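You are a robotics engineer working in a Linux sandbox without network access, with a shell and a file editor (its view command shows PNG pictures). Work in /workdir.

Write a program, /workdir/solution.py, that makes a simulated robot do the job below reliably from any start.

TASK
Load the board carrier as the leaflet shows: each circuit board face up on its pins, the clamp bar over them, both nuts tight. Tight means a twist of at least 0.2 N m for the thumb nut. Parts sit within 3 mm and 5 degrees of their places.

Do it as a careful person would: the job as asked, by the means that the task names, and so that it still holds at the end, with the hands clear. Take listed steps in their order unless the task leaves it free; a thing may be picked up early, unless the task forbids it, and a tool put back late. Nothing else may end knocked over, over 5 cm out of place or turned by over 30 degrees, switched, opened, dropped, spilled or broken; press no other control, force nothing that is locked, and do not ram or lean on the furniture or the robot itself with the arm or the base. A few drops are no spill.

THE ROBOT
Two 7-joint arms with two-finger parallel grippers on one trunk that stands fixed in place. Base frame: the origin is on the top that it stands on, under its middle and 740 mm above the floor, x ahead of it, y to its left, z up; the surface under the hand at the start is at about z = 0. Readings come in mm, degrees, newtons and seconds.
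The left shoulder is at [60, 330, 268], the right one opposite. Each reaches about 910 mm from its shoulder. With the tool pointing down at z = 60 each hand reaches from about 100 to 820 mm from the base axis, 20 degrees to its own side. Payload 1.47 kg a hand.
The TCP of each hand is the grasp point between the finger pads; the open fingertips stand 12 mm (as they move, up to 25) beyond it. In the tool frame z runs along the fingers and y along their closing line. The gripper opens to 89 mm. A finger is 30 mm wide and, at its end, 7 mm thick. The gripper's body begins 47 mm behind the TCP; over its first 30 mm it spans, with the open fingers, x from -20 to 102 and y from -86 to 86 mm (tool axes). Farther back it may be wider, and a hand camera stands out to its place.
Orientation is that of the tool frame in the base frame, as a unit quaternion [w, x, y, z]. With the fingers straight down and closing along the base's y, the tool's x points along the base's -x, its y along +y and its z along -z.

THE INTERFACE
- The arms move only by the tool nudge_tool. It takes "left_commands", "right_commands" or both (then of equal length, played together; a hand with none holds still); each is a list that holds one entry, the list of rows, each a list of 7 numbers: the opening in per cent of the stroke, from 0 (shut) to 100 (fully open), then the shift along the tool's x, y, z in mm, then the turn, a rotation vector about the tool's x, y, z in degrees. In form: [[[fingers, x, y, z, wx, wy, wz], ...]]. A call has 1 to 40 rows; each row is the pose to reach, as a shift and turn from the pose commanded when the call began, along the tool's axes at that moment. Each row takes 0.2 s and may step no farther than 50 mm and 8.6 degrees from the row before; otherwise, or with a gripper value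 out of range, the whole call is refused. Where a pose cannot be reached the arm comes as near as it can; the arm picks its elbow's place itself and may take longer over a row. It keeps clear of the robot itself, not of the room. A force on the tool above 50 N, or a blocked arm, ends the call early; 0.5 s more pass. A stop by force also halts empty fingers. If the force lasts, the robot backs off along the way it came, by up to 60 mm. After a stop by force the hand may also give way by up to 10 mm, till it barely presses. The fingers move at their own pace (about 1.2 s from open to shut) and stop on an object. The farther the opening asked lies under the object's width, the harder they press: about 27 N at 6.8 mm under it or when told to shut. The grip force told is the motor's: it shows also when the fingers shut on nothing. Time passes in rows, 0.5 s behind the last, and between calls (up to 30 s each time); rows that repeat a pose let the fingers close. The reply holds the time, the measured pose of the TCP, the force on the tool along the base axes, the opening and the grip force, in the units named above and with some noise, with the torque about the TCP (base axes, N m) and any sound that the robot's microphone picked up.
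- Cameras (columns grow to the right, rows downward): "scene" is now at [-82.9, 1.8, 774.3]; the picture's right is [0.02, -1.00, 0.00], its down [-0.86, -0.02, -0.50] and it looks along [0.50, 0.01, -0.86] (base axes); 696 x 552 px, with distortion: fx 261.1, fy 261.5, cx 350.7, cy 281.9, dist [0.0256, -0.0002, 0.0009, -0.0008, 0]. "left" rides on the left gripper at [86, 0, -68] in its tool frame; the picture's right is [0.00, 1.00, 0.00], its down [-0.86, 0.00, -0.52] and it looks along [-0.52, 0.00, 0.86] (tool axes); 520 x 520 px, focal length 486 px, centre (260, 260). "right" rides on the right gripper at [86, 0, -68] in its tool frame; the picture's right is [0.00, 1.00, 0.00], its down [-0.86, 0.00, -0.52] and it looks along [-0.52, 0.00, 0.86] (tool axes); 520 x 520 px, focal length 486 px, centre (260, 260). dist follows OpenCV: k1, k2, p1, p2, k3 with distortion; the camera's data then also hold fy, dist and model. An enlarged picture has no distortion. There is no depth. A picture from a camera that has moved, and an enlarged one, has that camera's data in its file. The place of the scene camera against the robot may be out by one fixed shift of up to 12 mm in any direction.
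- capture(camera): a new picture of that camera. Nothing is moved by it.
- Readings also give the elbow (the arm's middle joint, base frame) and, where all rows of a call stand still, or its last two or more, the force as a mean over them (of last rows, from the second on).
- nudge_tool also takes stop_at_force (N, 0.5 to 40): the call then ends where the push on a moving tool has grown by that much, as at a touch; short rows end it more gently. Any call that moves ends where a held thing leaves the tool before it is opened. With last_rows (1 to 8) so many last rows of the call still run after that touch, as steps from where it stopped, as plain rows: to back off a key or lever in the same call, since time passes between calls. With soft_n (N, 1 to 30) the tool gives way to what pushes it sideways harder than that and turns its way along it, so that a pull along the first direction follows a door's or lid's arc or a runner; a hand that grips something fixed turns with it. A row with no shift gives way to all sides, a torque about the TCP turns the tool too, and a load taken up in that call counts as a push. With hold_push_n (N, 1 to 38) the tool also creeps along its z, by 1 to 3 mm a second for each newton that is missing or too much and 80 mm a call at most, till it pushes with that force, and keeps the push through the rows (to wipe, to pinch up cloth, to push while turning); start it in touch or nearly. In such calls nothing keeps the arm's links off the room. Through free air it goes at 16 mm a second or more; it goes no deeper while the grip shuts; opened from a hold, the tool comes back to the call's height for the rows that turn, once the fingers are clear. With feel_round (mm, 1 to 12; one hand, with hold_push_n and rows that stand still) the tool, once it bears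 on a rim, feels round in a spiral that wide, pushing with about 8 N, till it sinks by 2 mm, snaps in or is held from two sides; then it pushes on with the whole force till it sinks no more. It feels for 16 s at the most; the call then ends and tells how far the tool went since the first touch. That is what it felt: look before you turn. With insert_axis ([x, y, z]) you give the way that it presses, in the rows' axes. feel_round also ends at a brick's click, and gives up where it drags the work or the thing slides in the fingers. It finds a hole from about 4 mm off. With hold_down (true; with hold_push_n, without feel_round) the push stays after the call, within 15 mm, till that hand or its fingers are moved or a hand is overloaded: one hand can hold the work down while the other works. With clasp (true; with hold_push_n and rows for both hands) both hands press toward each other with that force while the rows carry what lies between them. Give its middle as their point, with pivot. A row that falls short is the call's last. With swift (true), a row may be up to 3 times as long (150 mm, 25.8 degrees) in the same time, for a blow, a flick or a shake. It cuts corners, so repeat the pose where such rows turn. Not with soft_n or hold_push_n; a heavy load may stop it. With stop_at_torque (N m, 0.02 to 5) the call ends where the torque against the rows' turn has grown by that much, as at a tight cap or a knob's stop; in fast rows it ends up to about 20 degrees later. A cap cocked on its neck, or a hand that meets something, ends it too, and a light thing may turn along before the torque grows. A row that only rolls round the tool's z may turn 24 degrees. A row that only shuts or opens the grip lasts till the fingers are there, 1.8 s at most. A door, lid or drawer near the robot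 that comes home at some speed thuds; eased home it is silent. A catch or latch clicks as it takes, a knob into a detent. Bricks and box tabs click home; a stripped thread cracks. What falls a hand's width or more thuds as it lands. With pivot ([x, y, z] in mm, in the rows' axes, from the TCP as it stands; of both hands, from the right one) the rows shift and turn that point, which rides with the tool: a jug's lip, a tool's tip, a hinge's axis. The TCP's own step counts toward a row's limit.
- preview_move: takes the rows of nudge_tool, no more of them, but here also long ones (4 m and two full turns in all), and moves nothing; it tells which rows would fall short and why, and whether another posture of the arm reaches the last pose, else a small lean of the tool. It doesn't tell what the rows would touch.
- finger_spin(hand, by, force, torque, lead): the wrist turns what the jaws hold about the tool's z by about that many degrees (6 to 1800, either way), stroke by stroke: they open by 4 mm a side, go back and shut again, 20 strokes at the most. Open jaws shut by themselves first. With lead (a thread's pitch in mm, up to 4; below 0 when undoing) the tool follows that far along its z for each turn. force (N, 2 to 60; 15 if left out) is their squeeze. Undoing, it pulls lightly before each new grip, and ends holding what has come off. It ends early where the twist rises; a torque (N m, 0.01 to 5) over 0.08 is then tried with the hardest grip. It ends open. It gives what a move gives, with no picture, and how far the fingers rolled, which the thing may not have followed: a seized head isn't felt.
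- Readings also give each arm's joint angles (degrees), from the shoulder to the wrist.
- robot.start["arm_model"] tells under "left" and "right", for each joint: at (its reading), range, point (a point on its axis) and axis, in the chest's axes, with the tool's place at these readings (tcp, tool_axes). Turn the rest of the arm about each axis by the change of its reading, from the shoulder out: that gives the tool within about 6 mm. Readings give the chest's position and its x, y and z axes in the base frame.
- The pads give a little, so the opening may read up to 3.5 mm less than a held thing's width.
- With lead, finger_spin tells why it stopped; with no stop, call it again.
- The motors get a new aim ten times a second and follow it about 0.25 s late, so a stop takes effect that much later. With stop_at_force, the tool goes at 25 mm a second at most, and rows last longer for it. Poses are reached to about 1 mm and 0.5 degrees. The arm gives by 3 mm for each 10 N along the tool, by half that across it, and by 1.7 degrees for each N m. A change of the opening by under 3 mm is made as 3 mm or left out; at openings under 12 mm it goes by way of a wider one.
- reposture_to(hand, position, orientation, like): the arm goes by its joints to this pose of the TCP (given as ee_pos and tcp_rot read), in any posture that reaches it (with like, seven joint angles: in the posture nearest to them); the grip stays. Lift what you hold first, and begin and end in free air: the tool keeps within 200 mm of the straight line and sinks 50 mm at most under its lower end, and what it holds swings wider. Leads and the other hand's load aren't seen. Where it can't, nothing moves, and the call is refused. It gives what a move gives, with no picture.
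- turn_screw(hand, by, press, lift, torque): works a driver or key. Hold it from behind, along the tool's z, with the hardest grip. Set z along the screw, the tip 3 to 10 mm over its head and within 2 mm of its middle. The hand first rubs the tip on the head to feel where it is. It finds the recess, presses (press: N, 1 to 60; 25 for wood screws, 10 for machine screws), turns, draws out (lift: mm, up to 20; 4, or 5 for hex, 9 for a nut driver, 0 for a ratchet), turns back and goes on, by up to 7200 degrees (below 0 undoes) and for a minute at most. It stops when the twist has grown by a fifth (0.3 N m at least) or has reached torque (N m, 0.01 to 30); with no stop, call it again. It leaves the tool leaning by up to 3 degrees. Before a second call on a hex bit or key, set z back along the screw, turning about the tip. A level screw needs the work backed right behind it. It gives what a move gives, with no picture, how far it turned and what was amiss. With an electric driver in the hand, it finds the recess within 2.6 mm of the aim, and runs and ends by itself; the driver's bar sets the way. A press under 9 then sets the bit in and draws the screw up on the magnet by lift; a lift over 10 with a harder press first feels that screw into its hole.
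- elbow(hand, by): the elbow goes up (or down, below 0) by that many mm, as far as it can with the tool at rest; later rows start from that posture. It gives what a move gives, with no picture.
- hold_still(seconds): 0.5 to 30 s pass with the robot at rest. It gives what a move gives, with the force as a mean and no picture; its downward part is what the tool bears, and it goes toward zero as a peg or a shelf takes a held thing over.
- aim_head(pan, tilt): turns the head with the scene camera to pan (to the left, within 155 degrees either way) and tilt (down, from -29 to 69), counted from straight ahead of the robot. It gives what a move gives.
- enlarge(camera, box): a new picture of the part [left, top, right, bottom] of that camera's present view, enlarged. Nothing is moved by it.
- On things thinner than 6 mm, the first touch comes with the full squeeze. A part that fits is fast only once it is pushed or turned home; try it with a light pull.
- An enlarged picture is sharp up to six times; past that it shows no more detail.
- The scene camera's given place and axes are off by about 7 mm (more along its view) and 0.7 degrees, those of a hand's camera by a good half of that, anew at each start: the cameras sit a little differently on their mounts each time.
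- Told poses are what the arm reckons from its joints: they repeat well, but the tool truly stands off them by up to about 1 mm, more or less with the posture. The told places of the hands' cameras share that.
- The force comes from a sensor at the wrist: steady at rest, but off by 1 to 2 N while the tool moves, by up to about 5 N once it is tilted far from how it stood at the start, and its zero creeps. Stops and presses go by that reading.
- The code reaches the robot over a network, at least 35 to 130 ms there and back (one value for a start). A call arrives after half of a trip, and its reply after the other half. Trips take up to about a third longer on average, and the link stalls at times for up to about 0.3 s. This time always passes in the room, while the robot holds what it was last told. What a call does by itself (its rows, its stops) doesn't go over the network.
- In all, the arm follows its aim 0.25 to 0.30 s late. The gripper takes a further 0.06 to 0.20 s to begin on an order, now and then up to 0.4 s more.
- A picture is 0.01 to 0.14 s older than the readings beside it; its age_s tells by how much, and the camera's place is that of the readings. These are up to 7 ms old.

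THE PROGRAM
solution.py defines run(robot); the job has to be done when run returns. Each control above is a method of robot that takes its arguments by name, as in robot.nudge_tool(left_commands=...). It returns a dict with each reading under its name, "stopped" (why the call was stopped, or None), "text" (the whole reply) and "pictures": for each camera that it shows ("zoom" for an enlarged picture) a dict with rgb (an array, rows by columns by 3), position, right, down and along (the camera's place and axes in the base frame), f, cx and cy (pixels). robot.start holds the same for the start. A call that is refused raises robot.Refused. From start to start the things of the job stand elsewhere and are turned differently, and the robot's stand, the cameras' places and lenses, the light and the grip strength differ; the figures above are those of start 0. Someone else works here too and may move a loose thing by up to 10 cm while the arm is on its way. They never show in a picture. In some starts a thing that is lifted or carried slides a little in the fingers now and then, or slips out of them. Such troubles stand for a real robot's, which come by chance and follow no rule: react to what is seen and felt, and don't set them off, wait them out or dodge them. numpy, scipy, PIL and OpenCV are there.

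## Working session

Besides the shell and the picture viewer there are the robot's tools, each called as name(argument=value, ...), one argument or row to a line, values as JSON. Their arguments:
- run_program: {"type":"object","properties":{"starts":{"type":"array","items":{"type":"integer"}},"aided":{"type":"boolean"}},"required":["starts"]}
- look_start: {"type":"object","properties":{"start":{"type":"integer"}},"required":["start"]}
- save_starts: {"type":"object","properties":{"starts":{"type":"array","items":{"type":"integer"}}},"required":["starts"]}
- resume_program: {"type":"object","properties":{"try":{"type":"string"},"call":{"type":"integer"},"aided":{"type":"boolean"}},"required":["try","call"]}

Start 0 reads:
clock: 0.0
left_ee_pos: [445.0, 126.7, 249.2]
left_tcp_rot: [0.0, 0.0, 1.0, 0.0]
left_ft_force: [0.0, 0.0, 0.0]
left_ft_torque: [0.0, 0.0, 0.0]
left_opening: 88.8
left_grip_force: 0.0
left_joint angles: [40.3, -7.4, -11.9, 121.3, -1.7, 65.9, -150.8]
left_elbow: [76.9, 329.9, 564.9]
right_ee_pos: [417.4, -199.7, 246.7]
right_tcp_rot: [0.001, 0.0, 1.0, 0.0]
right_ft_force: [0.0, 0.0, 0.0]
right_ft_torque: [0.0, 0.0, 0.0]
right_opening: 88.8
right_grip_force: 0.1
right_joint angles: [80.4, -30.8, -51.4, 130.9, -25.0, 71.3, -138.2]
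right_elbow: [80.0, -457.1, 535.8]
chest position: [0.1, -0.0, 268.0]
chest axes: [[1.0, -0.0002, 0.0], [0.0002, 1.0, 0.0], [0.0, 0.0, 1.0]]
head pan, tilt: [1.3, 59.8]
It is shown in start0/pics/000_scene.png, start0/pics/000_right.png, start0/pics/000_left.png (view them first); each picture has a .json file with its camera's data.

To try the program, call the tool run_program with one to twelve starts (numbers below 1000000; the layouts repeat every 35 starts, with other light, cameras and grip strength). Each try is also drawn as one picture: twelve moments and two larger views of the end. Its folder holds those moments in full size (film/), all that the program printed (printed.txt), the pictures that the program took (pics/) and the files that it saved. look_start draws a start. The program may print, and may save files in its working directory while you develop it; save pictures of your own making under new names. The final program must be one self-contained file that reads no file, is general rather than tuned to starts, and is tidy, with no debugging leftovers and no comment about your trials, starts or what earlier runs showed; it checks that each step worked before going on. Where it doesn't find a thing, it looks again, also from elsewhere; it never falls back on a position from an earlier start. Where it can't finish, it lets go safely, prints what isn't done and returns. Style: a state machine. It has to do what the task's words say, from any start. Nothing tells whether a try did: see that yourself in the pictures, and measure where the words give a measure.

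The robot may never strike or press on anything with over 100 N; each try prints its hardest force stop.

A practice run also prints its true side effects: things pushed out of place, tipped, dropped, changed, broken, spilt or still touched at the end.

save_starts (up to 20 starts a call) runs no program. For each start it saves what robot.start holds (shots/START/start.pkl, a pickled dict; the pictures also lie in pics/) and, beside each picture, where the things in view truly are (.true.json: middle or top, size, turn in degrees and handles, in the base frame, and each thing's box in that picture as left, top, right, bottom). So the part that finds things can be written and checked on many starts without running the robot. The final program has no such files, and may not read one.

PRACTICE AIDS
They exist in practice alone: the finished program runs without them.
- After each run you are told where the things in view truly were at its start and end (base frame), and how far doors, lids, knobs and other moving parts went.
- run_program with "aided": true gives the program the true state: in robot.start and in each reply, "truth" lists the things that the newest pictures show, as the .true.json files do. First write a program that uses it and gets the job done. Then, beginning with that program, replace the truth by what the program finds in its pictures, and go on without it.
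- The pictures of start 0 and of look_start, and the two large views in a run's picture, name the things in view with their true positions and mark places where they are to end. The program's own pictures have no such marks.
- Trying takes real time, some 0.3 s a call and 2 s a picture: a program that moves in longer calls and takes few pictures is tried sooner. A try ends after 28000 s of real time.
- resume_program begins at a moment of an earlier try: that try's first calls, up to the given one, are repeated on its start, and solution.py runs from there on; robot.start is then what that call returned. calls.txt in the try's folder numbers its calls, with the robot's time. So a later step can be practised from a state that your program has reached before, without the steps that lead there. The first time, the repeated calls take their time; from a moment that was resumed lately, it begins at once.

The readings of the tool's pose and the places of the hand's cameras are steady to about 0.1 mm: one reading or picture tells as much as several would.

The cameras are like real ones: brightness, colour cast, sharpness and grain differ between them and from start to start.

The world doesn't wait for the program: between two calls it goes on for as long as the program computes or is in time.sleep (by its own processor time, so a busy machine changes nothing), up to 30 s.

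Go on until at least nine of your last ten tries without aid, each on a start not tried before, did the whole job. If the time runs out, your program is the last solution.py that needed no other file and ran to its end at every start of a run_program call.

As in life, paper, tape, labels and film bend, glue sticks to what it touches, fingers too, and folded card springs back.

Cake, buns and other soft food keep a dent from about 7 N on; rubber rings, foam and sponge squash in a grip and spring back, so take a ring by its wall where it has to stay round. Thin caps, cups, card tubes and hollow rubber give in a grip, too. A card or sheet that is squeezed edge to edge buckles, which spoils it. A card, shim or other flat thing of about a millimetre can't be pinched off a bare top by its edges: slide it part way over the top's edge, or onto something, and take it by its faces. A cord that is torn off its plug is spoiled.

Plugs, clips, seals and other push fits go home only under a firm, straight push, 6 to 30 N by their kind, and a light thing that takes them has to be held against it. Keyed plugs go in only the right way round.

```bash
cd /workdir; ls -laR . | head -50; cat start0/pics/*.json; nproc; free -g
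```

```text
.:
total 16
drwxr-xr-x  4 agent agent 4096 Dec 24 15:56 .
drwxr-xr-x 22 root  root  4096 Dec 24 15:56 ..
drwxr-xr-x  2 agent agent 4096 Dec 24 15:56 pics
drwxr-xr-x  3 agent agent 4096 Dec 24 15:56 start0

./pics:
total 8
drwxr-xr-x 2 agent agent 4096 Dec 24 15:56 .
drwxr-xr-x 4 agent agent 4096 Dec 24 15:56 ..

./start0:
total 12
drwxr-xr-x 3 agent agent 4096 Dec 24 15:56 .
drwxr-xr-x 4 agent agent 4096 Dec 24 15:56 ..
drwxr-xr-x 2 agent agent 4096 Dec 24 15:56 pics

./start0/pics:
total 1108
drwxr-xr-x 2 agent agent   4096 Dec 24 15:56 .
drwxr-xr-x 3 agent agent   4096 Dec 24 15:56 ..
-rw-r--r-- 1 agent agent    194 Jan  1  1970 000_left.json
-rw-r--r-- 1 agent agent 327588 Jan  1  1970 000_left.png
-rw-r--r-- 1 agent agent    191 Jan  1  1970 000_right.json
-rw-r--r-- 1 agent agent 301351 Jan  1  1970 000_right.png
-rw-r--r-- 1 agent agent    272 Jan  1  1970 000_scene.json
-rw-r--r-- 1 agent agent 479518 Jan  1  1970 000_scene.png
{"position": [358.6, 126.5, 316.4], "right": [0.0011, 1.0, -0.0001], "down": [0.8559, -0.0009, 0.5172], "along": [0.5172, -0.0006, -0.8559], "f": 486.5, "cx": 260.0, "cy": 260.0, "age_s": 0.028}{"position": [330.6, -199.6, 314.5], "right": [0.0001, 1.0, 0.0001], "down": [0.8551, -0.0002, 0.5185], "along": [0.5185, -0.0, -0.8551], "f": 486.5, "cx": 260.0, "cy": 260.0, "age_s": 0.043}{"position": [-82.9, 1.8, 774.3], "right": [0.0223, -0.9998, 0.0], "down": [-0.8639, -0.0193, -0.5033], "along": [0.5032, 0.0112, -0.8641], "f": 261.1, "cx": 350.7, "cy": 281.9, "fy": 261.5, "dist": [0.0256, -0.0002, 0.0009, -0.0008, 0], "model": "radial", "age_s": 0.031}2
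               total        used        free      shared  buff/cache   available
Mem:               3           0           3           0           0           3
Swap:              0           0           0
```

View /workdir/start0/pics/000_scene.png

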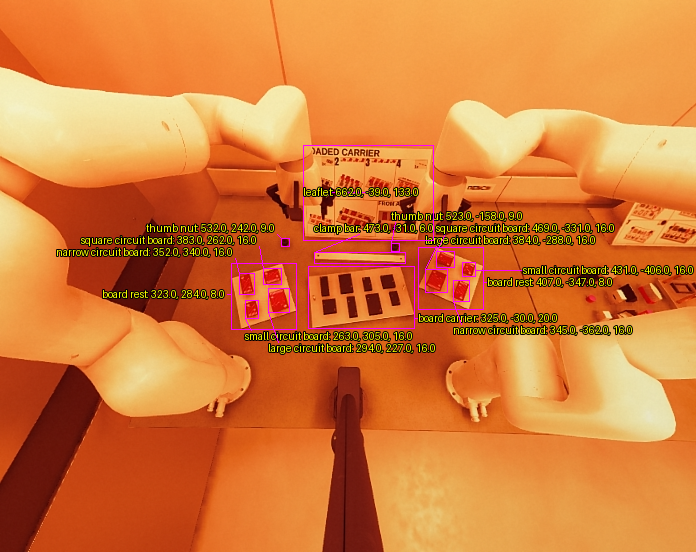

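View /workdir/start0/pics/000_right.png

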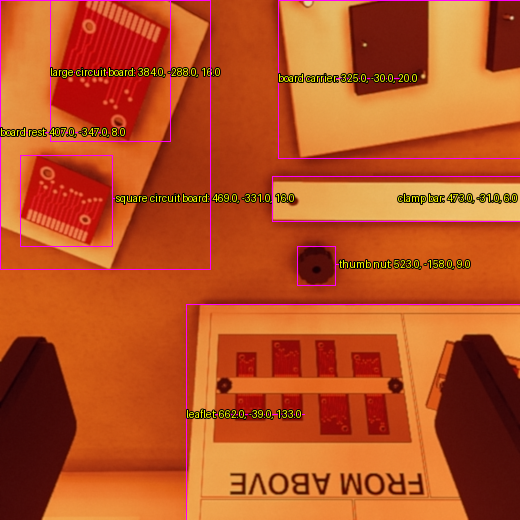

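View /workdir/start0/pics/000_left.png

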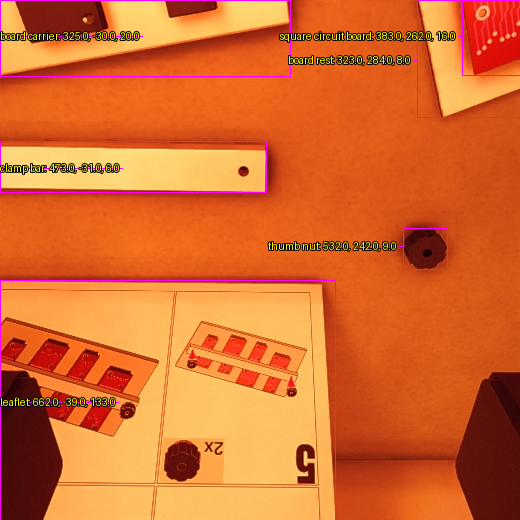

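save_starts(
  starts=[0,1,2,3,4,5,6,7,8,9,10,11,12,13,14,15,16,17,18,19],
)

```text
shots/0: start.pkl, pics/000_scene.true.json, pics/000_right.true.json, pics/000_left.true.json
shots/1: start.pkl, pics/000_scene.true.json, pics/000_right.true.json, pics/000_left.true.json
shots/2: start.pkl, pics/000_scene.true.json, pics/000_right.true.json, pics/000_left.true.json
shots/3: start.pkl, pics/000_scene.true.json, pics/000_right.true.json, pics/000_left.true.json
shots/4: start.pkl, pics/000_scene.true.json, pics/000_right.true.json, pics/000_left.true.json
shots/5: start.pkl, pics/000_scene.true.json, pics/000_right.true.json, pics/000_left.true.json
shots/6: start.pkl, pics/000_scene.true.json, pics/000_right.true.json, pics/000_left.true.json
shots/7: start.pkl, pics/000_scene.true.json, pics/000_right.true.json, pics/000_left.true.json
shots/8: start.pkl, pics/000_scene.true.json, pics/000_right.true.json, pics/000_left.true.json
shots/9: start.pkl, pics/000_scene.true.json, pics/000_right.true.json, pics/000_left.true.json
shots/10: start.pkl, pics/000_scene.true.json, pics/000_right.true.json, pics/000_left.true.json
shots/11: start.pkl, pics/000_scene.true.json, pics/000_right.true.json, pics/000_left.true.json
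shots/12: start.pkl, pics/000_scene.true.json, pics/000_right.true.json, pics/000_left.true.json
shots/13: start.pkl, pics/000_scene.true.json, pics/000_right.true.json, pics/000_left.true.json
shots/14: start.pkl, pics/000_scene.true.json, pics/000_right.true.json, pics/000_left.true.json
shots/15: start.pkl, pics/000_scene.true.json, pics/000_right.true.json, pics/000_left.true.json
shots/16: start.pkl, pics/000_scene.true.json, pics/000_right.true.json, pics/000_left.true.json
shots/17: start.pkl, pics/000_scene.true.json, pics/000_right.true.json, pics/000_left.true.json
shots/18: start.pkl, pics/000_scene.true.json, pics/000_right.true.json, pics/000_left.true.json
shots/19: start.pkl, pics/000_scene.true.json, pics/000_right.true.json, pics/000_left.true.json
```

look_start(
  start=1,
)

```text
clock: 0.0
left_ee_pos: [382.4, 81.5, 302.3]
left_tcp_rot: [-0.001, 0.001, 1.0, 0.001]
left_ft_force: [0.0, 0.0, 0.0]
left_ft_torque: [0.0, 0.0, 0.0]
left_opening: 88.9
left_grip_force: 0.1
left_joint angles: [42.0, -13.9, -3.9, 119.2, -1.0, 74.8, -141.6]
left_elbow: [48.1, 346.1, 565.1]
right_ee_pos: [422.3, -190.5, 297.2]
right_tcp_rot: [0.0, 0.001, 1.0, 0.0]
right_ft_force: [0.0, 0.0, 0.0]
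right_ft_torque: [0.0, 0.0, 0.0]
right_opening: 88.9
right_grip_force: 0.0
right_joint angles: [81.0, -29.1, -48.5, 122.4, -21.8, 78.7, -139.1]
right_elbow: [80.9, -447.0, 540.9]
chest position: [-0.0, 0.0, 267.9]
chest axes: [[1.0, -0.0002, 0.0], [0.0002, 1.0, 0.0], [0.0, 0.0, 1.0]]
head pan, tilt: [-6.4, 60.5]
pictures: runs/002_start1/pics/000_scene.png, runs/002_start1/pics/000_right.png, runs/002_start1/pics/000_left.png
```

save_starts(
  starts=[20,21,22,23,24,25,26,27,28,29,30,31,32,33,34],
)

```text
shots/20: start.pkl, pics/000_scene.true.json, pics/000_right.true.json, pics/000_left.true.json
shots/21: start.pkl, pics/000_scene.true.json, pics/000_right.true.json, pics/000_left.true.json
shots/22: start.pkl, pics/000_scene.true.json, pics/000_right.true.json, pics/000_left.true.json
shots/23: start.pkl, pics/000_scene.true.json, pics/000_right.true.json, pics/000_left.true.json
shots/24: start.pkl, pics/000_scene.true.json, pics/000_right.true.json, pics/000_left.true.json
shots/25: start.pkl, pics/000_scene.true.json, pics/000_right.true.json, pics/000_left.true.json
shots/26: start.pkl, pics/000_scene.true.json, pics/000_right.true.json, pics/000_left.true.json
shots/27: start.pkl, pics/000_scene.true.json, pics/000_right.true.json, pics/000_left.true.json
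shots/28: start.pkl, pics/000_scene.true.json, pics/000_right.true.json, pics/000_left.true.json
shots/29: start.pkl, pics/000_scene.true.json, pics/000_right.true.json, pics/000_left.true.json
shots/30: start.pkl, pics/000_scene.true.json, pics/000_right.true.json, pics/000_left.true.json
shots/31: start.pkl, pics/000_scene.true.json, pics/000_right.true.json, pics/000_left.true.json
shots/32: start.pkl, pics/000_scene.true.json, pics/000_right.true.json, pics/000_left.true.json
shots/33: start.pkl, pics/000_scene.true.json, pics/000_right.true.json, pics/000_left.true.json
shots/34: start.pkl, pics/000_scene.true.json, pics/000_right.true.json, pics/000_left.true.json
```

```bash
cd /workdir; ls -R shots/0; cat shots/0/pics/000_scene.true.json; echo; python3 -c "
import pickle
d=pickle.load(open('shots/0/start.pkl','rb'))
for k,v in d.items():
    if k=='pictures':
        for c,p in v.items(): print(c,{a:(b if a!='rgb' else b.shape) for a,b in p.items()})
    else: print(k,repr(v))
"; python3 -V; python3 -c "import cv2,scipy,numpy;print(cv2.__version__,scipy.__version__,numpy.__version__)"; pip list 2>/dev/null
```

```text
shots/0:
pics
start.pkl

shots/0/pics:
000_left.json
000_left.png
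000_left.true.json
000_right.json
000_right.png
000_right.true.json
000_scene.json
000_scene.png
000_scene.true.json
{"time_s": 0.0, "things": [{"name": "board carrier", "centre": [325.0, -30.0, 20.0], "size": [320.0, 184.0, 41.0], "yaw": -81.0, "tilt": 0, "foot_top_z": [0.0, 41.0], "box": [308, 266, 414, 328]}, {"name": "narrow circuit board", "centre": [352.0, 340.0, 16.0], "size": [34.0, 72.0, 2.0], "yaw": -68.0, "tilt": 0, "foot_top_z": [15.0, 17.0], "box": [239, 273, 254, 294]}, {"name": "large circuit board", "centre": [384.0, -288.0, 16.0], "size": [50.0, 72.0, 2.0], "yaw": -117.0, "tilt": 0, "foot_top_z": [15.0, 17.0], "box": [425, 269, 447, 292]}, {"name": "small circuit board", "centre": [263.0, 305.0, 16.0], "size": [34.0, 50.0, 2.0], "yaw": -68.0, "tilt": 0, "foot_top_z": [15.0, 17.0], "box": [245, 300, 258, 318]}, {"name": "square circuit board", "centre": [383.0, 262.0, 16.0], "size": [50.0, 50.0, 2.0], "yaw": -68.0, "tilt": 0, "foot_top_z": [15.0, 17.0], "box": [263, 268, 281, 284]}, {"name": "square circuit board", "centre": [469.0, -331.0, 16.0], "size": [50.0, 50.0, 2.0], "yaw": 63.0, "tilt": 0, "foot_top_z": [15.0, 17.0], "box": [436, 251, 454, 267]}, {"name": "narrow circuit board", "centre": [345.0, -362.0, 16.0], "size": [34.0, 72.0, 2.0], "yaw": 63.0, "tilt": 0, "foot_top_z": [15.0, 17.0], "box": [453, 280, 469, 301]}, {"name": "large circuit board", "centre": [294.0, 227.0, 16.0], "size": [50.0, 72.0, 2.0], "yaw": 112.0, "tilt": 0, "foot_top_z": [15.0, 17.0], "box": [268, 288, 289, 312]}, {"name": "small circuit board", "centre": [431.0, -406.0, 16.0], "size": [34.0, 50.0, 2.0], "yaw": 63.0, "tilt": 0, "foot_top_z": [15.0, 17.0], "box": [462, 262, 475, 276]}, {"name": "clamp bar", "centre": [473.0, -31.0, 6.0], "size": [320.0, 28.0, 12.0], "yaw":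 -91.0, "tilt": 0, "foot_top_z": [0.0, 12.0], "box": [314, 252, 405, 263]}, {"name": "thumb nut", "centre": [532.0, 242.0, 9.0], "size": [27.0, 27.0, 18.0], "yaw": 94.0, "tilt": 0, "foot_top_z": [0.0, 18.0], "box": [281, 238, 289, 246]}, {"name": "thumb nut", "centre": [523.0, -158.0, 9.0], "size": [27.0, 27.0, 18.0], "yaw": -129.0, "tilt": 0, "foot_top_z": [0.0, 18.0], "box": [391, 243, 399, 251]}, {"name": "board rest", "centre": [407.0, -347.0, 8.0], "size": [170.0, 190.0, 15.0], "yaw": -117.0, "tilt": 0, "foot_top_z": [0.0, 15.0], "box": [418, 247, 483, 309]}, {"name": "board rest", "centre": [323.0, 284.0, 8.0], "size": [170.0, 190.0, 15.0], "yaw": -68.0, "tilt": 0, "foot_top_z": [0.0, 15.0], "box": [231, 263, 296, 329]}, {"name": "leaflet", "centre": [662.0, -39.0, 133.0], "size": [420.0, 193.0, 265.0], "yaw": -91.0, "tilt": 0, "foot_top_z": [0.0, 265.0], "box": [303, 145, 433, 240]}]}
stopped None
text 'clock: 0.0\nleft_ee_pos: [445.0, 126.7, 249.2]\nleft_tcp_rot: [0.0, 0.0, 1.0, 0.0]\nleft_ft_force: [0.0, 0.0, 0.0]\nleft_ft_torque: [0.0, 0.0, 0.0]\nleft_opening: 88.8\nleft_grip_force: 0.0\nleft_joint angles: [40.3, -7.4, -11.9, 121.3, -1.7, 65.9, -150.8]\nleft_elbow: [76.9, 329.9, 564.9]\nright_ee_pos: [417.4, -199.7, 246.7]\nright_tcp_rot: [0.001, 0.0, 1.0, 0.0]\nright_ft_force: [0.0, 0.0, 0.0]\nright_ft_torque: [0.0, 0.0, 0.0]\nright_opening: 88.8\nright_grip_force: 0.1\nright_joint angles: [80.4, -30.8, -51.4, 130.9, -25.0, 71.3, -138.2]\nright_elbow: [80.0, -457.1, 535.8]\nchest position: [0.1, -0.0, 268.0]\nchest axes: [[1.0, -0.0002, 0.0], [0.0002, 1.0, 0.0], [0.0, 0.0, 1.0]]\nhead pan, tilt: [1.3, 59.8]'
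clock 0.0
left_ee_pos [445.0, 126.7, 249.2]
left_tcp_rot [0.0, 0.0, 1.0, 0.0]
left_ft_force [0.0, 0.0, 0.0]
left_ft_torque [0.0, 0.0, 0.0]
left_opening 88.8
left_grip_force 0.0
left_joint angles [40.3, -7.4, -11.9, 121.3, -1.7, 65.9, -150.8]
left_elbow [76.9, 329.9, 564.9]
right_ee_pos [417.4, -199.7, 246.7]
right_tcp_rot [0.001, 0.0, 1.0, 0.0]
right_ft_force [0.0, 0.0, 0.0]
right_ft_torque [0.0, 0.0, 0.0]
right_opening 88.8
right_grip_force 0.1
right_joint angles [80.4, -30.8, -51.4, 130.9, -25.0, 71.3, -138.2]
right_elbow [80.0, -457.1, 535.8]
chest position [0.1, -0.0, 268.0]
chest axes [[1.0, -0.0002, 0.0], [0.0002, 1.0, 0.0], [0.0, 0.0, 1.0]]
head pan, tilt [1.3, 59.8]
scene {'position': array([-82.9,   1.8, 774.3]), 'right': array([ 0.0223, -0.9998,  0.    ]), 'down': array([-0.8639, -0.0193, -0.5033]), 'along': array([ 0.5032,  0.0112, -0.8641]), 'f': 261.1, 'cx': 350.7, 'cy': 281.9, 'fy': 261.5, 'dist': array([ 0.0256, -0.0002,  0.0009, -0.0008,  0.    ]), 'model': 'radial', 'age_s': 0.031, 'rgb': (552, 696, 3)}
right {'position': array([ 330.6, -199.6,  314.5]), 'right': array([1.e-04, 1.e+00, 1.e-04]), 'down': array([ 8.551e-01, -2.000e-04,  5.185e-01]), 'along': array([ 0.5185, -0.    , -0.8551]), 'f': 486.5, 'cx': 260.0, 'cy': 260.0, 'age_s': 0.043, 'rgb': (520, 520, 3)}
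left {'position': array([358.6, 126.5, 316.4]), 'right': array([ 1.1e-03,  1.0e+00, -1.0e-04]), 'down': array([ 0.8559, -0.0009,  0.5172]), 'along': array([ 5.172e-01, -6.000e-04, -8.559e-01]), 'f': 486.5, 'cx': 260.0, 'cy': 260.0, 'age_s': 0.028, 'rgb': (520, 520, 3)}
arm_model {'left': {'at': [40.31, -7.4, -11.89, 121.35, -1.66, 65.91, -150.84], 'range': [[-175.0, 175.0], [-116.0, 118.0], [-175.0, 175.0], [-3.0, 181.0], [-175.0, 175.0], [-95.0, 178.0], [-175.0, 175.0]], 'point': [[60.0, 330.0, 0.0], [60.0, 330.0, 0.0], [31.2, 354.4, 290.6], [77.1, 329.7, 297.2], [378.7, 163.7, 228.1], [378.7, 163.7, 228.1], [445.0, 126.7, 131.1]], 'axis': [[0.0, 0.0, -1.0], [0.6469, 0.7626, 0.0], [0.0982, -0.0833, -0.9917], [0.4772, 0.8784, -0.0265], [-0.7969, 0.4453, 0.4082], [0.4877, 0.873, -0.0002], [0.0002, 0.0001, 1.0]], 'slides': [False, False, False, False, False, False, False], 'tcp': [445.0, 126.6, -18.7], 'tool_axes': [[-1.0, 0.0005, 0.0002], [0.0005, 1.0, -0.0001], [-0.0002, -0.0001, -1.0]]}, 'right': {'at': [80.35, -30.82, -51.37, 130.86, -25.03, 71.27, -138.24], 'range': [[-175.0, 175.0], [-116.0, 118.0], [-175.0, 175.0], [-3.0, 181.0], [-175.0, 175.0], [-95.0, 178.0], [-175.0, 175.0]], 'point': [[60.0, -330.0, 0.0], [60.0, -330.0, 0.0], [34.8, -478.0, 251.7], [80.0, -457.1, 268.4], [360.6, -250.4, 225.4], [360.6, -250.4, 225.4], [417.4, -199.7, 128.5]], 'axis': [[0.0, 0.0, 1.0], [-0.9859, 0.1676, 0.0], [-0.0859, -0.5051, 0.8588], [-0.503, 0.766, 0.4003], [0.7066, 0.6312, -0.32], [-0.6664, 0.7456, -0.0006], [0.0014, 0.0004, -1.0]], 'slides': [False, False, False, False, False, False, False], 'tcp': [417.6, -199.7, -21.3], 'tool_axes': [[-1.0, -0.0005, -0.0014], [-0.0005, 1.0, 0.0004], [0.0014, 0.0004, -1.0]]}}
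Python 3.13.15
4.12.0 1.16.1 2.3.5
```

View /workdir/runs/002_start1/pics/000_scene.png

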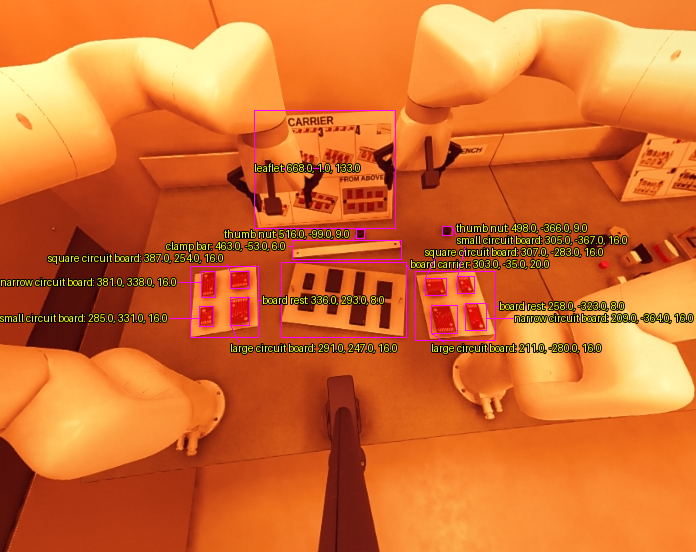

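```bash
cd /workdir; cat > tab.py <<'E'
import json,pickle
for s in range(35):
    t=json.load(open(f'shots/{s}/pics/000_scene.true.json'))['things']
    d=pickle.load(open(f'shots/{s}/start.pkl','rb'))
    print('--',s,d['left_ee_pos'],d['right_ee_pos'],d['head pan, tilt'],d['pictures']['scene']['f'], d['chest position'])
    print('   ','; '.join(f"{x['name'].replace(' circuit board','')} {int(x['centre'][0])},{int(x['centre'][1])},{int(x['centre'][2])} y{int(x['yaw'])}" + (f" s{x['size']}" if s<1 else '') for x in t))
E
python3 tab.py
python3 - <<'E'
import json,collections
c=collections.Counter()
for s in range(35):
    for x in json.load(open(f'/workdir/shots/{s}/pics/000_scene.true.json'))['things']:
        c[(x['name'],tuple(x['size']),x['tilt'],tuple(x['foot_top_z']))]+=1
for k,v in sorted(c.items()):print(k,v)
E
python3 - <<'E'
import cv2,numpy as np
ims=[cv2.imread(f'/workdir/shots/{s}/pics/000_scene.png')[130:380,130:570] for s in range(35)]
ims.append(ims[0]*0)
for k in range(3):
    cv2.imwrite(f'/workdir/m{k}.png',np.vstack([np.hstack(ims[k*12+r*3:k*12+r*3+3]) for r in range(4)]))
E
```

```text
-- 0 [445.0, 126.7, 249.2] [417.4, -199.7, 246.7] [1.3, 59.8] 261.1 [0.1, -0.0, 268.0]
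    board carrier 325,-30,20 y-81 s[320.0, 184.0, 41.0]; narrow 352,340,16 y-68 s[34.0, 72.0, 2.0]; large 384,-288,16 y-117 s[50.0, 72.0, 2.0]; small 263,305,16 y-68 s[34.0, 50.0, 2.0]; square 383,262,16 y-68 s[50.0, 50.0, 2.0]; square 469,-331,16 y63 s[50.0, 50.0, 2.0]; narrow 345,-362,16 y63 s[34.0, 72.0, 2.0]; large 294,227,16 y112 s[50.0, 72.0, 2.0]; small 431,-406,16 y63 s[34.0, 50.0, 2.0]; clamp bar 473,-31,6 y-91 s[320.0, 28.0, 12.0]; thumb nut 532,242,9 y94 s[27.0, 27.0, 18.0]; thumb nut 523,-158,9 y-129 s[27.0, 27.0, 18.0]; board rest 407,-347,8 y-117 s[170.0, 190.0, 15.0]; board rest 323,284,8 y-68 s[170.0, 190.0, 15.0]; leaflet 662,-39,133 y-91 s[420.0, 193.0, 265.0]
-- 1 [382.4, 81.5, 302.3] [422.3, -190.5, 297.2] [-6.4, 60.5] 310.8 [-0.0, 0.0, 267.9]
    board carrier 303,-35,20 y77; narrow 381,338,16 y-86; large 211,-280,16 y-91; small 285,331,16 y-86; square 387,254,16 y-86; square 307,-283,16 y89; narrow 209,-364,16 y89; large 291,247,16 y94; small 305,-367,16 y89; clamp bar 463,-53,6 y-89; thumb nut 516,-99,9 y78; thumb nut 498,-366,9 y175; board rest 258,-323,8 y-91; leaflet 668,1,133 y-91; board rest 336,293,8 y-86
-- 2 [366.5, 137.7, 315.6] [417.4, -200.0, 272.6] [-3.0, 61.4] 337.2 [-0.1, -0.0, 267.9]
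    board carrier 292,-9,20 y-92; narrow 332,302,16 y-90; large 186,-331,16 y-59; small 236,302,16 y-90; square 332,218,16 y-90; square 269,-282,16 y121; narrow 229,-403,16 y121; large 236,218,16 y90; small 312,-354,16 y121; clamp bar 472,-97,6 y89; thumb nut 348,413,9 y153; thumb nut 441,-294,9 y113; leaflet 615,-39,133 y-91; board rest 284,260,8 y-90; board rest 249,-343,8 y-59
-- 3 [447.7, 117.9, 280.2] [409.9, -276.7, 257.0] [-16.5, 57.9] 318.9 [0.0, -0.1, 267.9]
    board carrier 273,-31,20 y-97; narrow 459,322,16 y-84; large 203,-283,16 y-105; small 364,312,16 y-84; square 468,239,16 y-84; square 295,-308,16 y75; narrow 181,-364,16 y75; large 373,228,16 y96; small 273,-389,16 y75; clamp bar 461,-122,6 y-94; thumb nut 513,81,9 y-126; thumb nut 527,-342,9 y161; board rest 238,-336,8 y-105; board rest 416,275,8 y-84; leaflet 669,-37,133 y-90
-- 4 [391.7, 507.3, 302.7] [459.9, 49.1, 242.8] [14.1, 60.3] 350.7 [-0.2, 0.0, 268.0]
    board carrier 291,187,20 y-87; narrow 433,544,16 y-91; large 203,-67,16 y-124; small 337,546,16 y-91; square 431,460,16 y-91; square 282,-122,16 y56; narrow 155,-137,16 y56; large 335,462,16 y89; small 234,-191,16 y56; clamp bar 463,208,6 y-90; thumb nut 619,403,9 y15; thumb nut 504,-28,9 y18; leaflet 662,52,133 y-89; board rest 384,503,8 y-91; board rest 219,-129,8 y-124
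-- 5 [488.7, 439.3, 261.3] [381.3, -88.0, 286.7] [3.5, 63.7] 336.4 [-0.0, 0.0, 268.0]
    board carrier 212,84,20 y88; narrow 486,409,16 y-99; large 321,-187,16 y-82; small 391,423,16 y-99; square 474,326,16 y-99; square 416,-173,16 y98; narrow 332,-270,16 y98; large 379,340,16 y81; small 428,-256,16 y98; clamp bar 420,81,6 y-114; thumb nut 158,346,9 y-32; thumb nut 228,-154,9 y15; board rest 433,374,8 y-99; board rest 374,-221,8 y-82; leaflet 625,45,133 y-87
-- 6 [430.0, 170.0, 246.5] [433.7, -162.6, 258.6] [-1.1, 64.4] 348.3 [0.2, -0.1, 268.0]
    board carrier 263,35,20 y146; narrow 410,352,16 y-112; large 276,-205,16 y-94; small 321,389,16 y-112; square 378,275,16 y-112; square 371,-212,16 y86; narrow 269,-288,16 y86; large 289,311,16 y68; small 365,-296,16 y86; clamp bar 489,-78,6 y87; thumb nut 134,236,9 y-3; thumb nut 291,-395,9 y40; board rest 320,-250,8 y-94; leaflet 636,28,133 y-90; board rest 349,332,8 y-112
-- 7 [381.8, 261.7, 333.9] [456.0, -81.9, 275.7] [7.5, 63.4] 344.4 [0.0, -0.0, 268.1]
    board carrier 257,96,20 y153; narrow 382,402,16 y-90; large 259,-200,16 y-70; small 286,402,16 y-90; square 382,318,16 y-90; square 349,-167,16 y110; narrow 287,-279,16 y110; large 286,318,16 y90; small 377,-246,16 y110; clamp bar 490,94,6 y-86; thumb nut 538,372,9 y33; thumb nut 533,-221,9 y-178; leaflet 650,76,133 y-84; board rest 318,-223,8 y-70; board rest 334,360,8 y-90
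-- 8 [395.2, 241.9, 296.8] [385.0, -72.9, 318.2] [4.1, 61.6] 313.9 [0.1, -0.1, 268.1]
    board carrier 285,35,20 y-97; narrow 308,400,16 y-87; large 211,-215,16 y-92; small 212,395,16 y-87; square 312,317,16 y-87; square 307,-219,16 y88; narrow 208,-299,16 y88; large 217,311,16 y93; small 304,-303,16 y88; clamp bar 431,64,6 y-88; thumb nut 492,301,9 y147; thumb nut 431,-185,9 y1; leaflet 586,12,133 y-87; board rest 262,356,8 y-87; board rest 257,-259,8 y-92
-- 9 [429.2, 173.4, 291.2] [428.0, -176.2, 252.0] [-1.9, 64.1] 343.8 [-0.1, -0.2, 268.1]
    board carrier 244,-58,20 y170; narrow 347,340,16 y-63; large 368,-267,16 y-90; small 262,297,16 y-63; square 385,265,16 y-63; square 464,-266,16 y90; narrow 369,-351,16 y90; large 299,222,16 y117; small 465,-350,16 y90; clamp bar 514,25,6 y-94; thumb nut 252,123,9 y137; thumb nut 267,-335,9 y-133; board rest 417,-309,8 y-90; leaflet 669,-42,133 y-90; board rest 323,281,8 y-63
-- 10 [367.9, 524.8, 349.4] [461.8, 20.8, 345.9] [22.4, 62.3] 309.6 [-0.0, 0.1, 267.8]
    board carrier 272,141,20 y-3; narrow 362,507,16 y-89; large 195,-75,16 y-108; square 364,423,16 y-89; square 287,-104,16 y72; narrow 170,-155,16 y72; small 261,-184,16 y72; clamp bar 490,176,6 y-91; thumb nut 312,327,9 y-113; thumb nut 460,-52,9 y143; board rest 315,463,8 y-89; leaflet 634,203,133 y-87; board rest 228,-130,8 y-108
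-- 11 [475.9, 264.7, 251.0] [442.7, -135.7, 285.2] [6.5, 62.0] 311.1 [-0.1, 0.0, 267.9]
    board carrier 296,80,20 y-86; narrow 405,399,16 y-86; large 348,-218,16 y-69; small 309,392,16 y-86; square 411,315,16 y-86; square 437,-183,16 y111; narrow 378,-296,16 y111; large 316,308,16 y94; small 468,-261,16 y111; clamp bar 495,86,6 y-81; thumb nut 336,501,9 y-63; thumb nut 153,-249,9 y-84; leaflet 659,162,133 y-93; board rest 360,353,8 y-86; board rest 408,-240,8 y-69
-- 12 [417.8, 199.8, 270.5] [372.2, -121.4, 313.6] [1.0, 59.0] 262.6 [0.2, -0.1, 267.9]
    board carrier 349,30,20 y-91; narrow 416,370,16 y-104; large 344,-227,16 y-122; small 322,393,16 y-104; square 396,288,16 y-104; square 426,-277,16 y58; narrow 300,-298,16 y58; large 302,311,16 y76; small 382,-348,16 y58; clamp bar 476,25,6 y-90; thumb nut 514,269,9 y112; thumb nut 524,-54,9 y-39; board rest 359,341,8 y-104; leaflet 655,25,133 y-90; board rest 363,-287,8 y-122
-- 13 [474.3, 405.9, 247.9] [388.2, -51.7, 342.9] [8.4, 59.7] 354.1 [0.0, -0.0, 268.1]
    board carrier 326,88,20 y-89; narrow 441,450,16 y-67; large 389,-144,16 y-91; small 353,412,16 y-67; square 474,373,16 y-67; square 485,-146,16 y89; narrow 388,-228,16 y89; large 386,335,16 y113; small 484,-230,16 y89; clamp bar 458,80,6 y-90; thumb nut 253,336,9 y-66; thumb nut 520,-14,9 y179; board rest 413,393,8 y-67; board rest 437,-187,8 y-91; leaflet 659,118,133 y-90
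-- 14 [391.3, 246.9, 342.5] [382.0, -85.8, 322.4] [4.3, 61.3] 359.6 [-0.1, 0.0, 268.1]
    board carrier 326,58,20 y-90; narrow 358,370,16 y-95; large 210,-228,16 y-68; small 263,379,16 y-95; square 350,286,16 y-95; square 299,-192,16 y112; narrow 241,-306,16 y112; large 255,295,16 y85; small 331,-270,16 y112; clamp bar 462,56,6 y95; thumb nut 512,383,9 y39; thumb nut 554,-186,9 y-46; board rest 307,333,8 y-95; leaflet 611,79,133 y-90; board rest 270,-249,8 y-68
-- 15 [374.6, 115.5, 333.5] [403.9, -226.8, 328.5] [2.2, 63.8] 302.6 [-0.0, -0.0, 268.0]
    board carrier 248,-21,20 y55; narrow 341,347,16 y-84; large 321,-268,16 y-94; small 245,337,16 y-84; square 349,263,16 y-84; square 417,-274,16 y86; narrow 316,-352,16 y86; large 254,254,16 y96; small 412,-358,16 y86; clamp bar 457,-21,6 y-90; thumb nut 522,-64,9 y-180; thumb nut 526,-304,9 y-41; board rest 367,-313,8 y-94; board rest 297,300,8 y-84; leaflet 658,-19,133 y-88
-- 16 [445.9, 123.3, 277.8] [367.9, -134.7, 321.7] [-2.5, 60.6] 344.4 [-0.1, 0.1, 268.0]
    board carrier 245,-29,20 y86; narrow 284,342,16 y-72; large 321,-257,16 y-93; small 193,313,16 y-72; square 310,262,16 y-72; square 417,-262,16 y87; narrow 317,-341,16 y87; large 218,233,16 y108; small 413,-346,16 y87; clamp bar 467,19,6 y-90; thumb nut 624,269,9 y-138; thumb nut 544,-264,9 y18; leaflet 615,19,133 y-88; board rest 367,-301,8 y-93; board rest 251,287,8 y-72
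-- 17 [368.8, 131.6, 344.0] [414.8, -281.4, 280.2] [-5.2, 60.3] 309.6 [-0.1, 0.2, 267.9]
    board carrier 282,-28,20 y-97; narrow 289,338,16 y-85; large 308,-276,16 y-115; small 193,329,16 y-85; square 296,254,16 y-85; square 396,-317,16 y65; narrow 273,-352,16 y65; large 201,246,16 y95; small 360,-393,16 y65; clamp bar 500,-122,6 y94; thumb nut 419,298,9 y15; thumb nut 573,-327,9 y153; board rest 334,-334,8 y-115; leaflet 641,-52,133 y-91; board rest 245,292,8 y-85
-- 18 [484.4, 420.4, 302.3] [389.4, -37.3, 276.4] [18.1, 62.3] 360.7 [0.0, -0.0, 268.0]
    board carrier 367,111,20 y80; narrow 331,445,16 y-116; large 312,-129,16 y-94; square 295,370,16 y-116; square 408,-135,16 y86; narrow 307,-213,16 y86; small 403,-219,16 y86; clamp bar 185,127,6 y-100; thumb nut 518,43,9 y-92; thumb nut 508,-179,9 y-144; board rest 357,-174,8 y-94; board rest 270,429,8 y-116; leaflet 663,134,133 y-89
-- 19 [443.3, 227.8, 279.9] [371.9, -123.2, 309.4] [1.0, 61.7] 330.9 [0.0, -0.1, 268.1]
    board carrier 285,17,20 y-83; narrow 321,338,16 y-87; large 275,-217,16 y-88; small 225,333,16 y-87; square 326,255,16 y-87; square 371,-213,16 y92; narrow 278,-301,16 y92; large 230,249,16 y93; small 374,-297,16 y92; clamp bar 444,47,6 y-89; thumb nut 468,365,9 y3; thumb nut 277,-390,9 y22; board rest 275,294,8 y-87; board rest 325,-257,8 y-88; leaflet 607,-11,133 y-94
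-- 20 [434.6, 158.6, 248.0] [393.6, -243.5, 321.2] [-4.0, 61.6] 326.2 [0.1, -0.0, 268.0]
    board carrier 320,-24,20 y-90; narrow 274,338,16 y-72; large 209,-308,16 y-87; small 183,308,16 y-72; square 300,258,16 y-72; square 304,-303,16 y93; narrow 213,-392,16 y93; large 209,228,16 y108; small 309,-387,16 y93; clamp bar 484,-34,6 y-99; thumb nut 437,305,9 y62; thumb nut 442,-381,9 y-41; leaflet 651,-21,133 y-94; board rest 241,283,8 y-72; board rest 259,-347,8 y-87
-- 21 [388.5, 52.5, 323.5] [402.0, -229.3, 324.3] [-0.8, 61.2] 263.6 [0.0, 0.1, 268.0]
    board carrier 257,-68,20 y76; narrow 332,268,16 y-100; large 236,-340,16 y-78; small 237,285,16 y-100; square 317,186,16 y-100; square 330,-320,16 y102; narrow 254,-422,16 y102; large 223,202,16 y80; small 348,-402,16 y102; clamp bar 430,-8,6 y-86; thumb nut 550,205,9 y-59; thumb nut 451,-359,9 y-148; leaflet 605,-75,133 y-90; board rest 292,-371,8 y-78; board rest 277,235,8 y-100
-- 22 [444.7, 128.1, 285.6] [382.9, -260.4, 326.6] [0.9, 65.0] 271.3 [-0.0, -0.1, 268.0]
    board carrier 246,-35,20 y143; narrow 409,287,16 y-90; large 245,-286,16 y-96; small 313,287,16 y-90; square 409,203,16 y-90; square 340,-296,16 y84; narrow 236,-370,16 y84; large 313,203,16 y90; small 332,-379,16 y84; clamp bar 465,-31,6 y-88; thumb nut 353,393,9 y180; thumb nut 516,-248,9 y-174; leaflet 630,56,133 y-96; board rest 361,245,8 y-90; board rest 288,-333,8 y-96
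-- 23 [454.4, 440.1, 329.5] [462.1, 29.2, 268.2] [16.8, 62.4] 303.0 [0.1, -0.1, 267.8]
    board carrier 302,113,20 y-95; narrow 326,456,16 y-77; large 214,-137,16 y-108; square 345,374,16 y-77; square 305,-166,16 y72; narrow 188,-217,16 y72; large 252,352,16 y103; small 279,-246,16 y72; clamp bar 462,274,6 y-86; thumb nut 519,325,9 y-102; thumb nut 448,45,9 y-175; leaflet 621,72,133 y-87; board rest 289,404,8 y-77; board rest 247,-192,8 y-108
-- 24 [453.8, 201.1, 309.1] [405.6, -222.3, 300.5] [1.3, 59.9] 294.9 [0.0, -0.0, 267.9]
    board carrier 266,-16,20 y90; narrow 294,332,16 y-85; large 274,-288,16 y-116; small 198,325,16 y-85; square 300,249,16 y-85; square 360,-329,16 y64; narrow 237,-363,16 y64; large 205,241,16 y95; small 324,-405,16 y64; clamp bar 450,52,6 y-94; thumb nut 549,244,9 y-26; thumb nut 459,-155,9 y-12; board rest 299,-346,8 y-116; leaflet 631,-77,133 y-97; board rest 249,287,8 y-85
-- 25 [573.7, 66.0, 266.0] [450.5, -377.4, 305.8] [-7.3, 60.4] 327.6 [-0.1, -0.1, 268.0]
    board carrier 307,-75,20 y-76; narrow 374,259,16 y-94; large 205,-352,16 y-74; small 278,265,16 y-94; square 369,175,16 y-94; square 297,-326,16 y106; large 273,181,16 y86; small 320,-407,16 y106; clamp bar 501,-81,6 y-94; thumb nut 553,276,9 y141; thumb nut 500,-394,9 y113; leaflet 656,-175,133 y-88; board rest 262,-380,8 y-74; board rest 324,220,8 y-94
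-- 26 [377.4, 104.0, 327.0] [353.7, -167.9, 324.5] [-15.6, 65.2] 338.5 [0.0, -0.0, 267.9]
    board carrier 254,-35,20 y-168; narrow 344,242,16 y-101; large 269,-229,16 y-97; small 250,260,16 y-101; square 328,159,16 y-101; square 364,-240,16 y83; narrow 259,-312,16 y83; large 234,178,16 y79; small 355,-324,16 y83; clamp bar 490,39,6 y101; thumb nut 475,258,9 y-164; board rest 312,-276,8 y-97; board rest 289,210,8 y-101; leaflet 663,54,133 y-91
-- 27 [395.4, 239.2, 304.9] [377.9, -104.9, 330.8] [7.3, 63.9] 317.5 [0.1, -0.1, 268.0]
    board carrier 273,43,20 y-8; narrow 394,442,16 y-87; large 316,-171,16 y-105; small 298,437,16 y-87; square 399,358,16 y-87; square 409,-196,16 y75; narrow 295,-253,16 y75; large 303,353,16 y93; small 388,-277,16 y75; clamp bar 476,75,6 y-90; thumb nut 273,254,9 y142; thumb nut 183,-159,9 y-24; board rest 349,398,8 y-87; board rest 352,-224,8 y-105; leaflet 638,-55,133 y-83
-- 28 [453.4, 271.7, 280.6] [428.9, -174.9, 285.0] [1.0, 60.7] 282.3 [-0.0, 0.0, 268.0]
    board carrier 343,34,20 y-88; narrow 387,377,16 y-88; large 203,-255,16 y-73; small 291,373,16 y-88; square 390,293,16 y-88; square 295,-227,16 y107; narrow 228,-335,16 y107; large 294,289,16 y92; small 319,-307,16 y107; clamp bar 499,74,6 y-100; thumb nut 475,272,9 y105; thumb nut 200,23,9 y80; board rest 341,333,8 y-88; board rest 261,-281,8 y-73; leaflet 665,26,133 y-92
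-- 29 [363.0, 146.2, 340.5] [353.9, -167.2, 336.3] [-4.6, 64.0] 361.9 [-0.1, -0.0, 267.9]
    board carrier 203,-30,20 y73; narrow 376,341,16 y-78; large 308,-290,16 y-113; small 282,321,16 y-78; square 394,259,16 y-78; square 396,-327,16 y67; narrow 275,-368,16 y67; large 300,239,16 y102; small 364,-405,16 y67; clamp bar 428,-7,6 y-79; thumb nut 536,-69,9 y-68; thumb nut 512,-210,9 y-63; board rest 338,290,8 y-78; board rest 336,-347,8 y-113; leaflet 667,-9,133 y-90
-- 30 [381.6, 261.2, 293.2] [389.1, -44.3, 336.9] [4.4, 60.7] 359.2 [-0.0, -0.0, 268.0]
    board carrier 337,72,20 y-88; narrow 359,387,16 y-119; large 231,-186,16 y-121; small 275,433,16 y-119; square 318,314,16 y-119; square 313,-235,16 y59; narrow 187,-258,16 y59; large 234,360,16 y61; small 270,-307,16 y59; clamp bar 471,11,6 y-87; thumb nut 478,387,9 y-140; thumb nut 596,-188,9 y81; board rest 297,374,8 y-119; leaflet 643,74,133 y-84; board rest 250,-246,8 y-121
-- 31 [442.1, 403.7, 240.6] [387.4, -55.7, 297.3] [13.3, 64.0] 298.2 [0.1, -0.0, 268.1]
    board carrier 217,63,20 y-89; narrow 345,392,16 y-126; large 247,-188,16 y-105; square 296,324,16 y-126; square 339,-212,16 y75; narrow 225,-269,16 y75; small 318,-293,16 y75; clamp bar 426,75,6 y-90; thumb nut 365,228,9 y101; thumb nut 440,-201,9 y-126; board rest 282,386,8 y-126; leaflet 580,90,133 y-97; board rest 282,-240,8 y-105
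-- 32 [464.3, 264.8, 255.9] [425.0, -184.3, 308.4] [1.7, 64.5] 274.7 [0.1, 0.1, 267.9]
    board carrier 216,25,20 y-110; narrow 367,357,16 y-87; large 321,-248,16 y-114; small 271,351,16 y-87; square 372,273,16 y-87; square 408,-287,16 y66; narrow 287,-325,16 y66; large 276,268,16 y93; small 374,-363,16 y66; clamp bar 501,-41,6 y89; thumb nut 157,350,9 y0; thumb nut 393,-62,9 y14; board rest 322,312,8 y-87; board rest 347,-306,8 y-114; leaflet 645,-29,133 y-89
-- 33 [375.3, 113.0, 296.6] [439.4, -275.8, 244.7] [-0.7, 62.2] 306.4 [0.2, 0.0, 267.9]
    board carrier 222,-26,20 y84; narrow 292,333,16 y-93; large 364,-307,16 y-90; small 196,339,16 y-93; square 287,249,16 y-93; square 460,-306,16 y90; narrow 365,-391,16 y90; large 192,255,16 y87; small 461,-390,16 y90; clamp bar 460,-44,6 y-90; thumb nut 442,329,9 y91; thumb nut 406,39,9 y-21; board rest 412,-349,8 y-90; leaflet 616,53,133 y-94; board rest 242,294,8 y-93
-- 34 [410.8, 492.2, 310.1] [389.4, -42.6, 292.3] [9.0, 62.4] 264.8 [-0.1, 0.1, 267.9]
    board carrier 258,120,20 y-100; narrow 335,489,16 y-74; large 236,-118,16 y-90; square 358,409,16 y-74; square 332,-118,16 y90; narrow 236,-202,16 y90; large 266,382,16 y106; small 332,-202,16 y90; clamp bar 418,66,6 y-90; thumb nut 484,355,9 y46; thumb nut 417,-273,9 y-75; leaflet 577,3,133 y-95; board rest 284,-160,8 y-90; board rest 300,436,8 y-74
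('board carrier', (320.0, 184.0, 41.0), 0, (0.0, 41.0)) 35
('board rest', (170.0, 190.0, 15.0), 0, (0.0, 15.0)) 70
('clamp bar', (320.0, 28.0, 12.0), 0, (0.0, 12.0)) 35
('large circuit board', (50.0, 72.0, 2.0), 0, (15.0, 17.0)) 67
('leaflet', (420.0, 193.0, 265.0), 0, (0.0, 265.0)) 35
('narrow circuit board', (34.0, 72.0, 2.0), 0, (15.0, 17.0)) 69
('small circuit board', (34.0, 50.0, 2.0), 0, (15.0, 17.0)) 65
('square circuit board', (50.0, 50.0, 2.0), 0, (15.0, 17.0)) 70
('thumb nut', (27.0, 27.0, 18.0), 0, (0.0, 18.0)) 69
```

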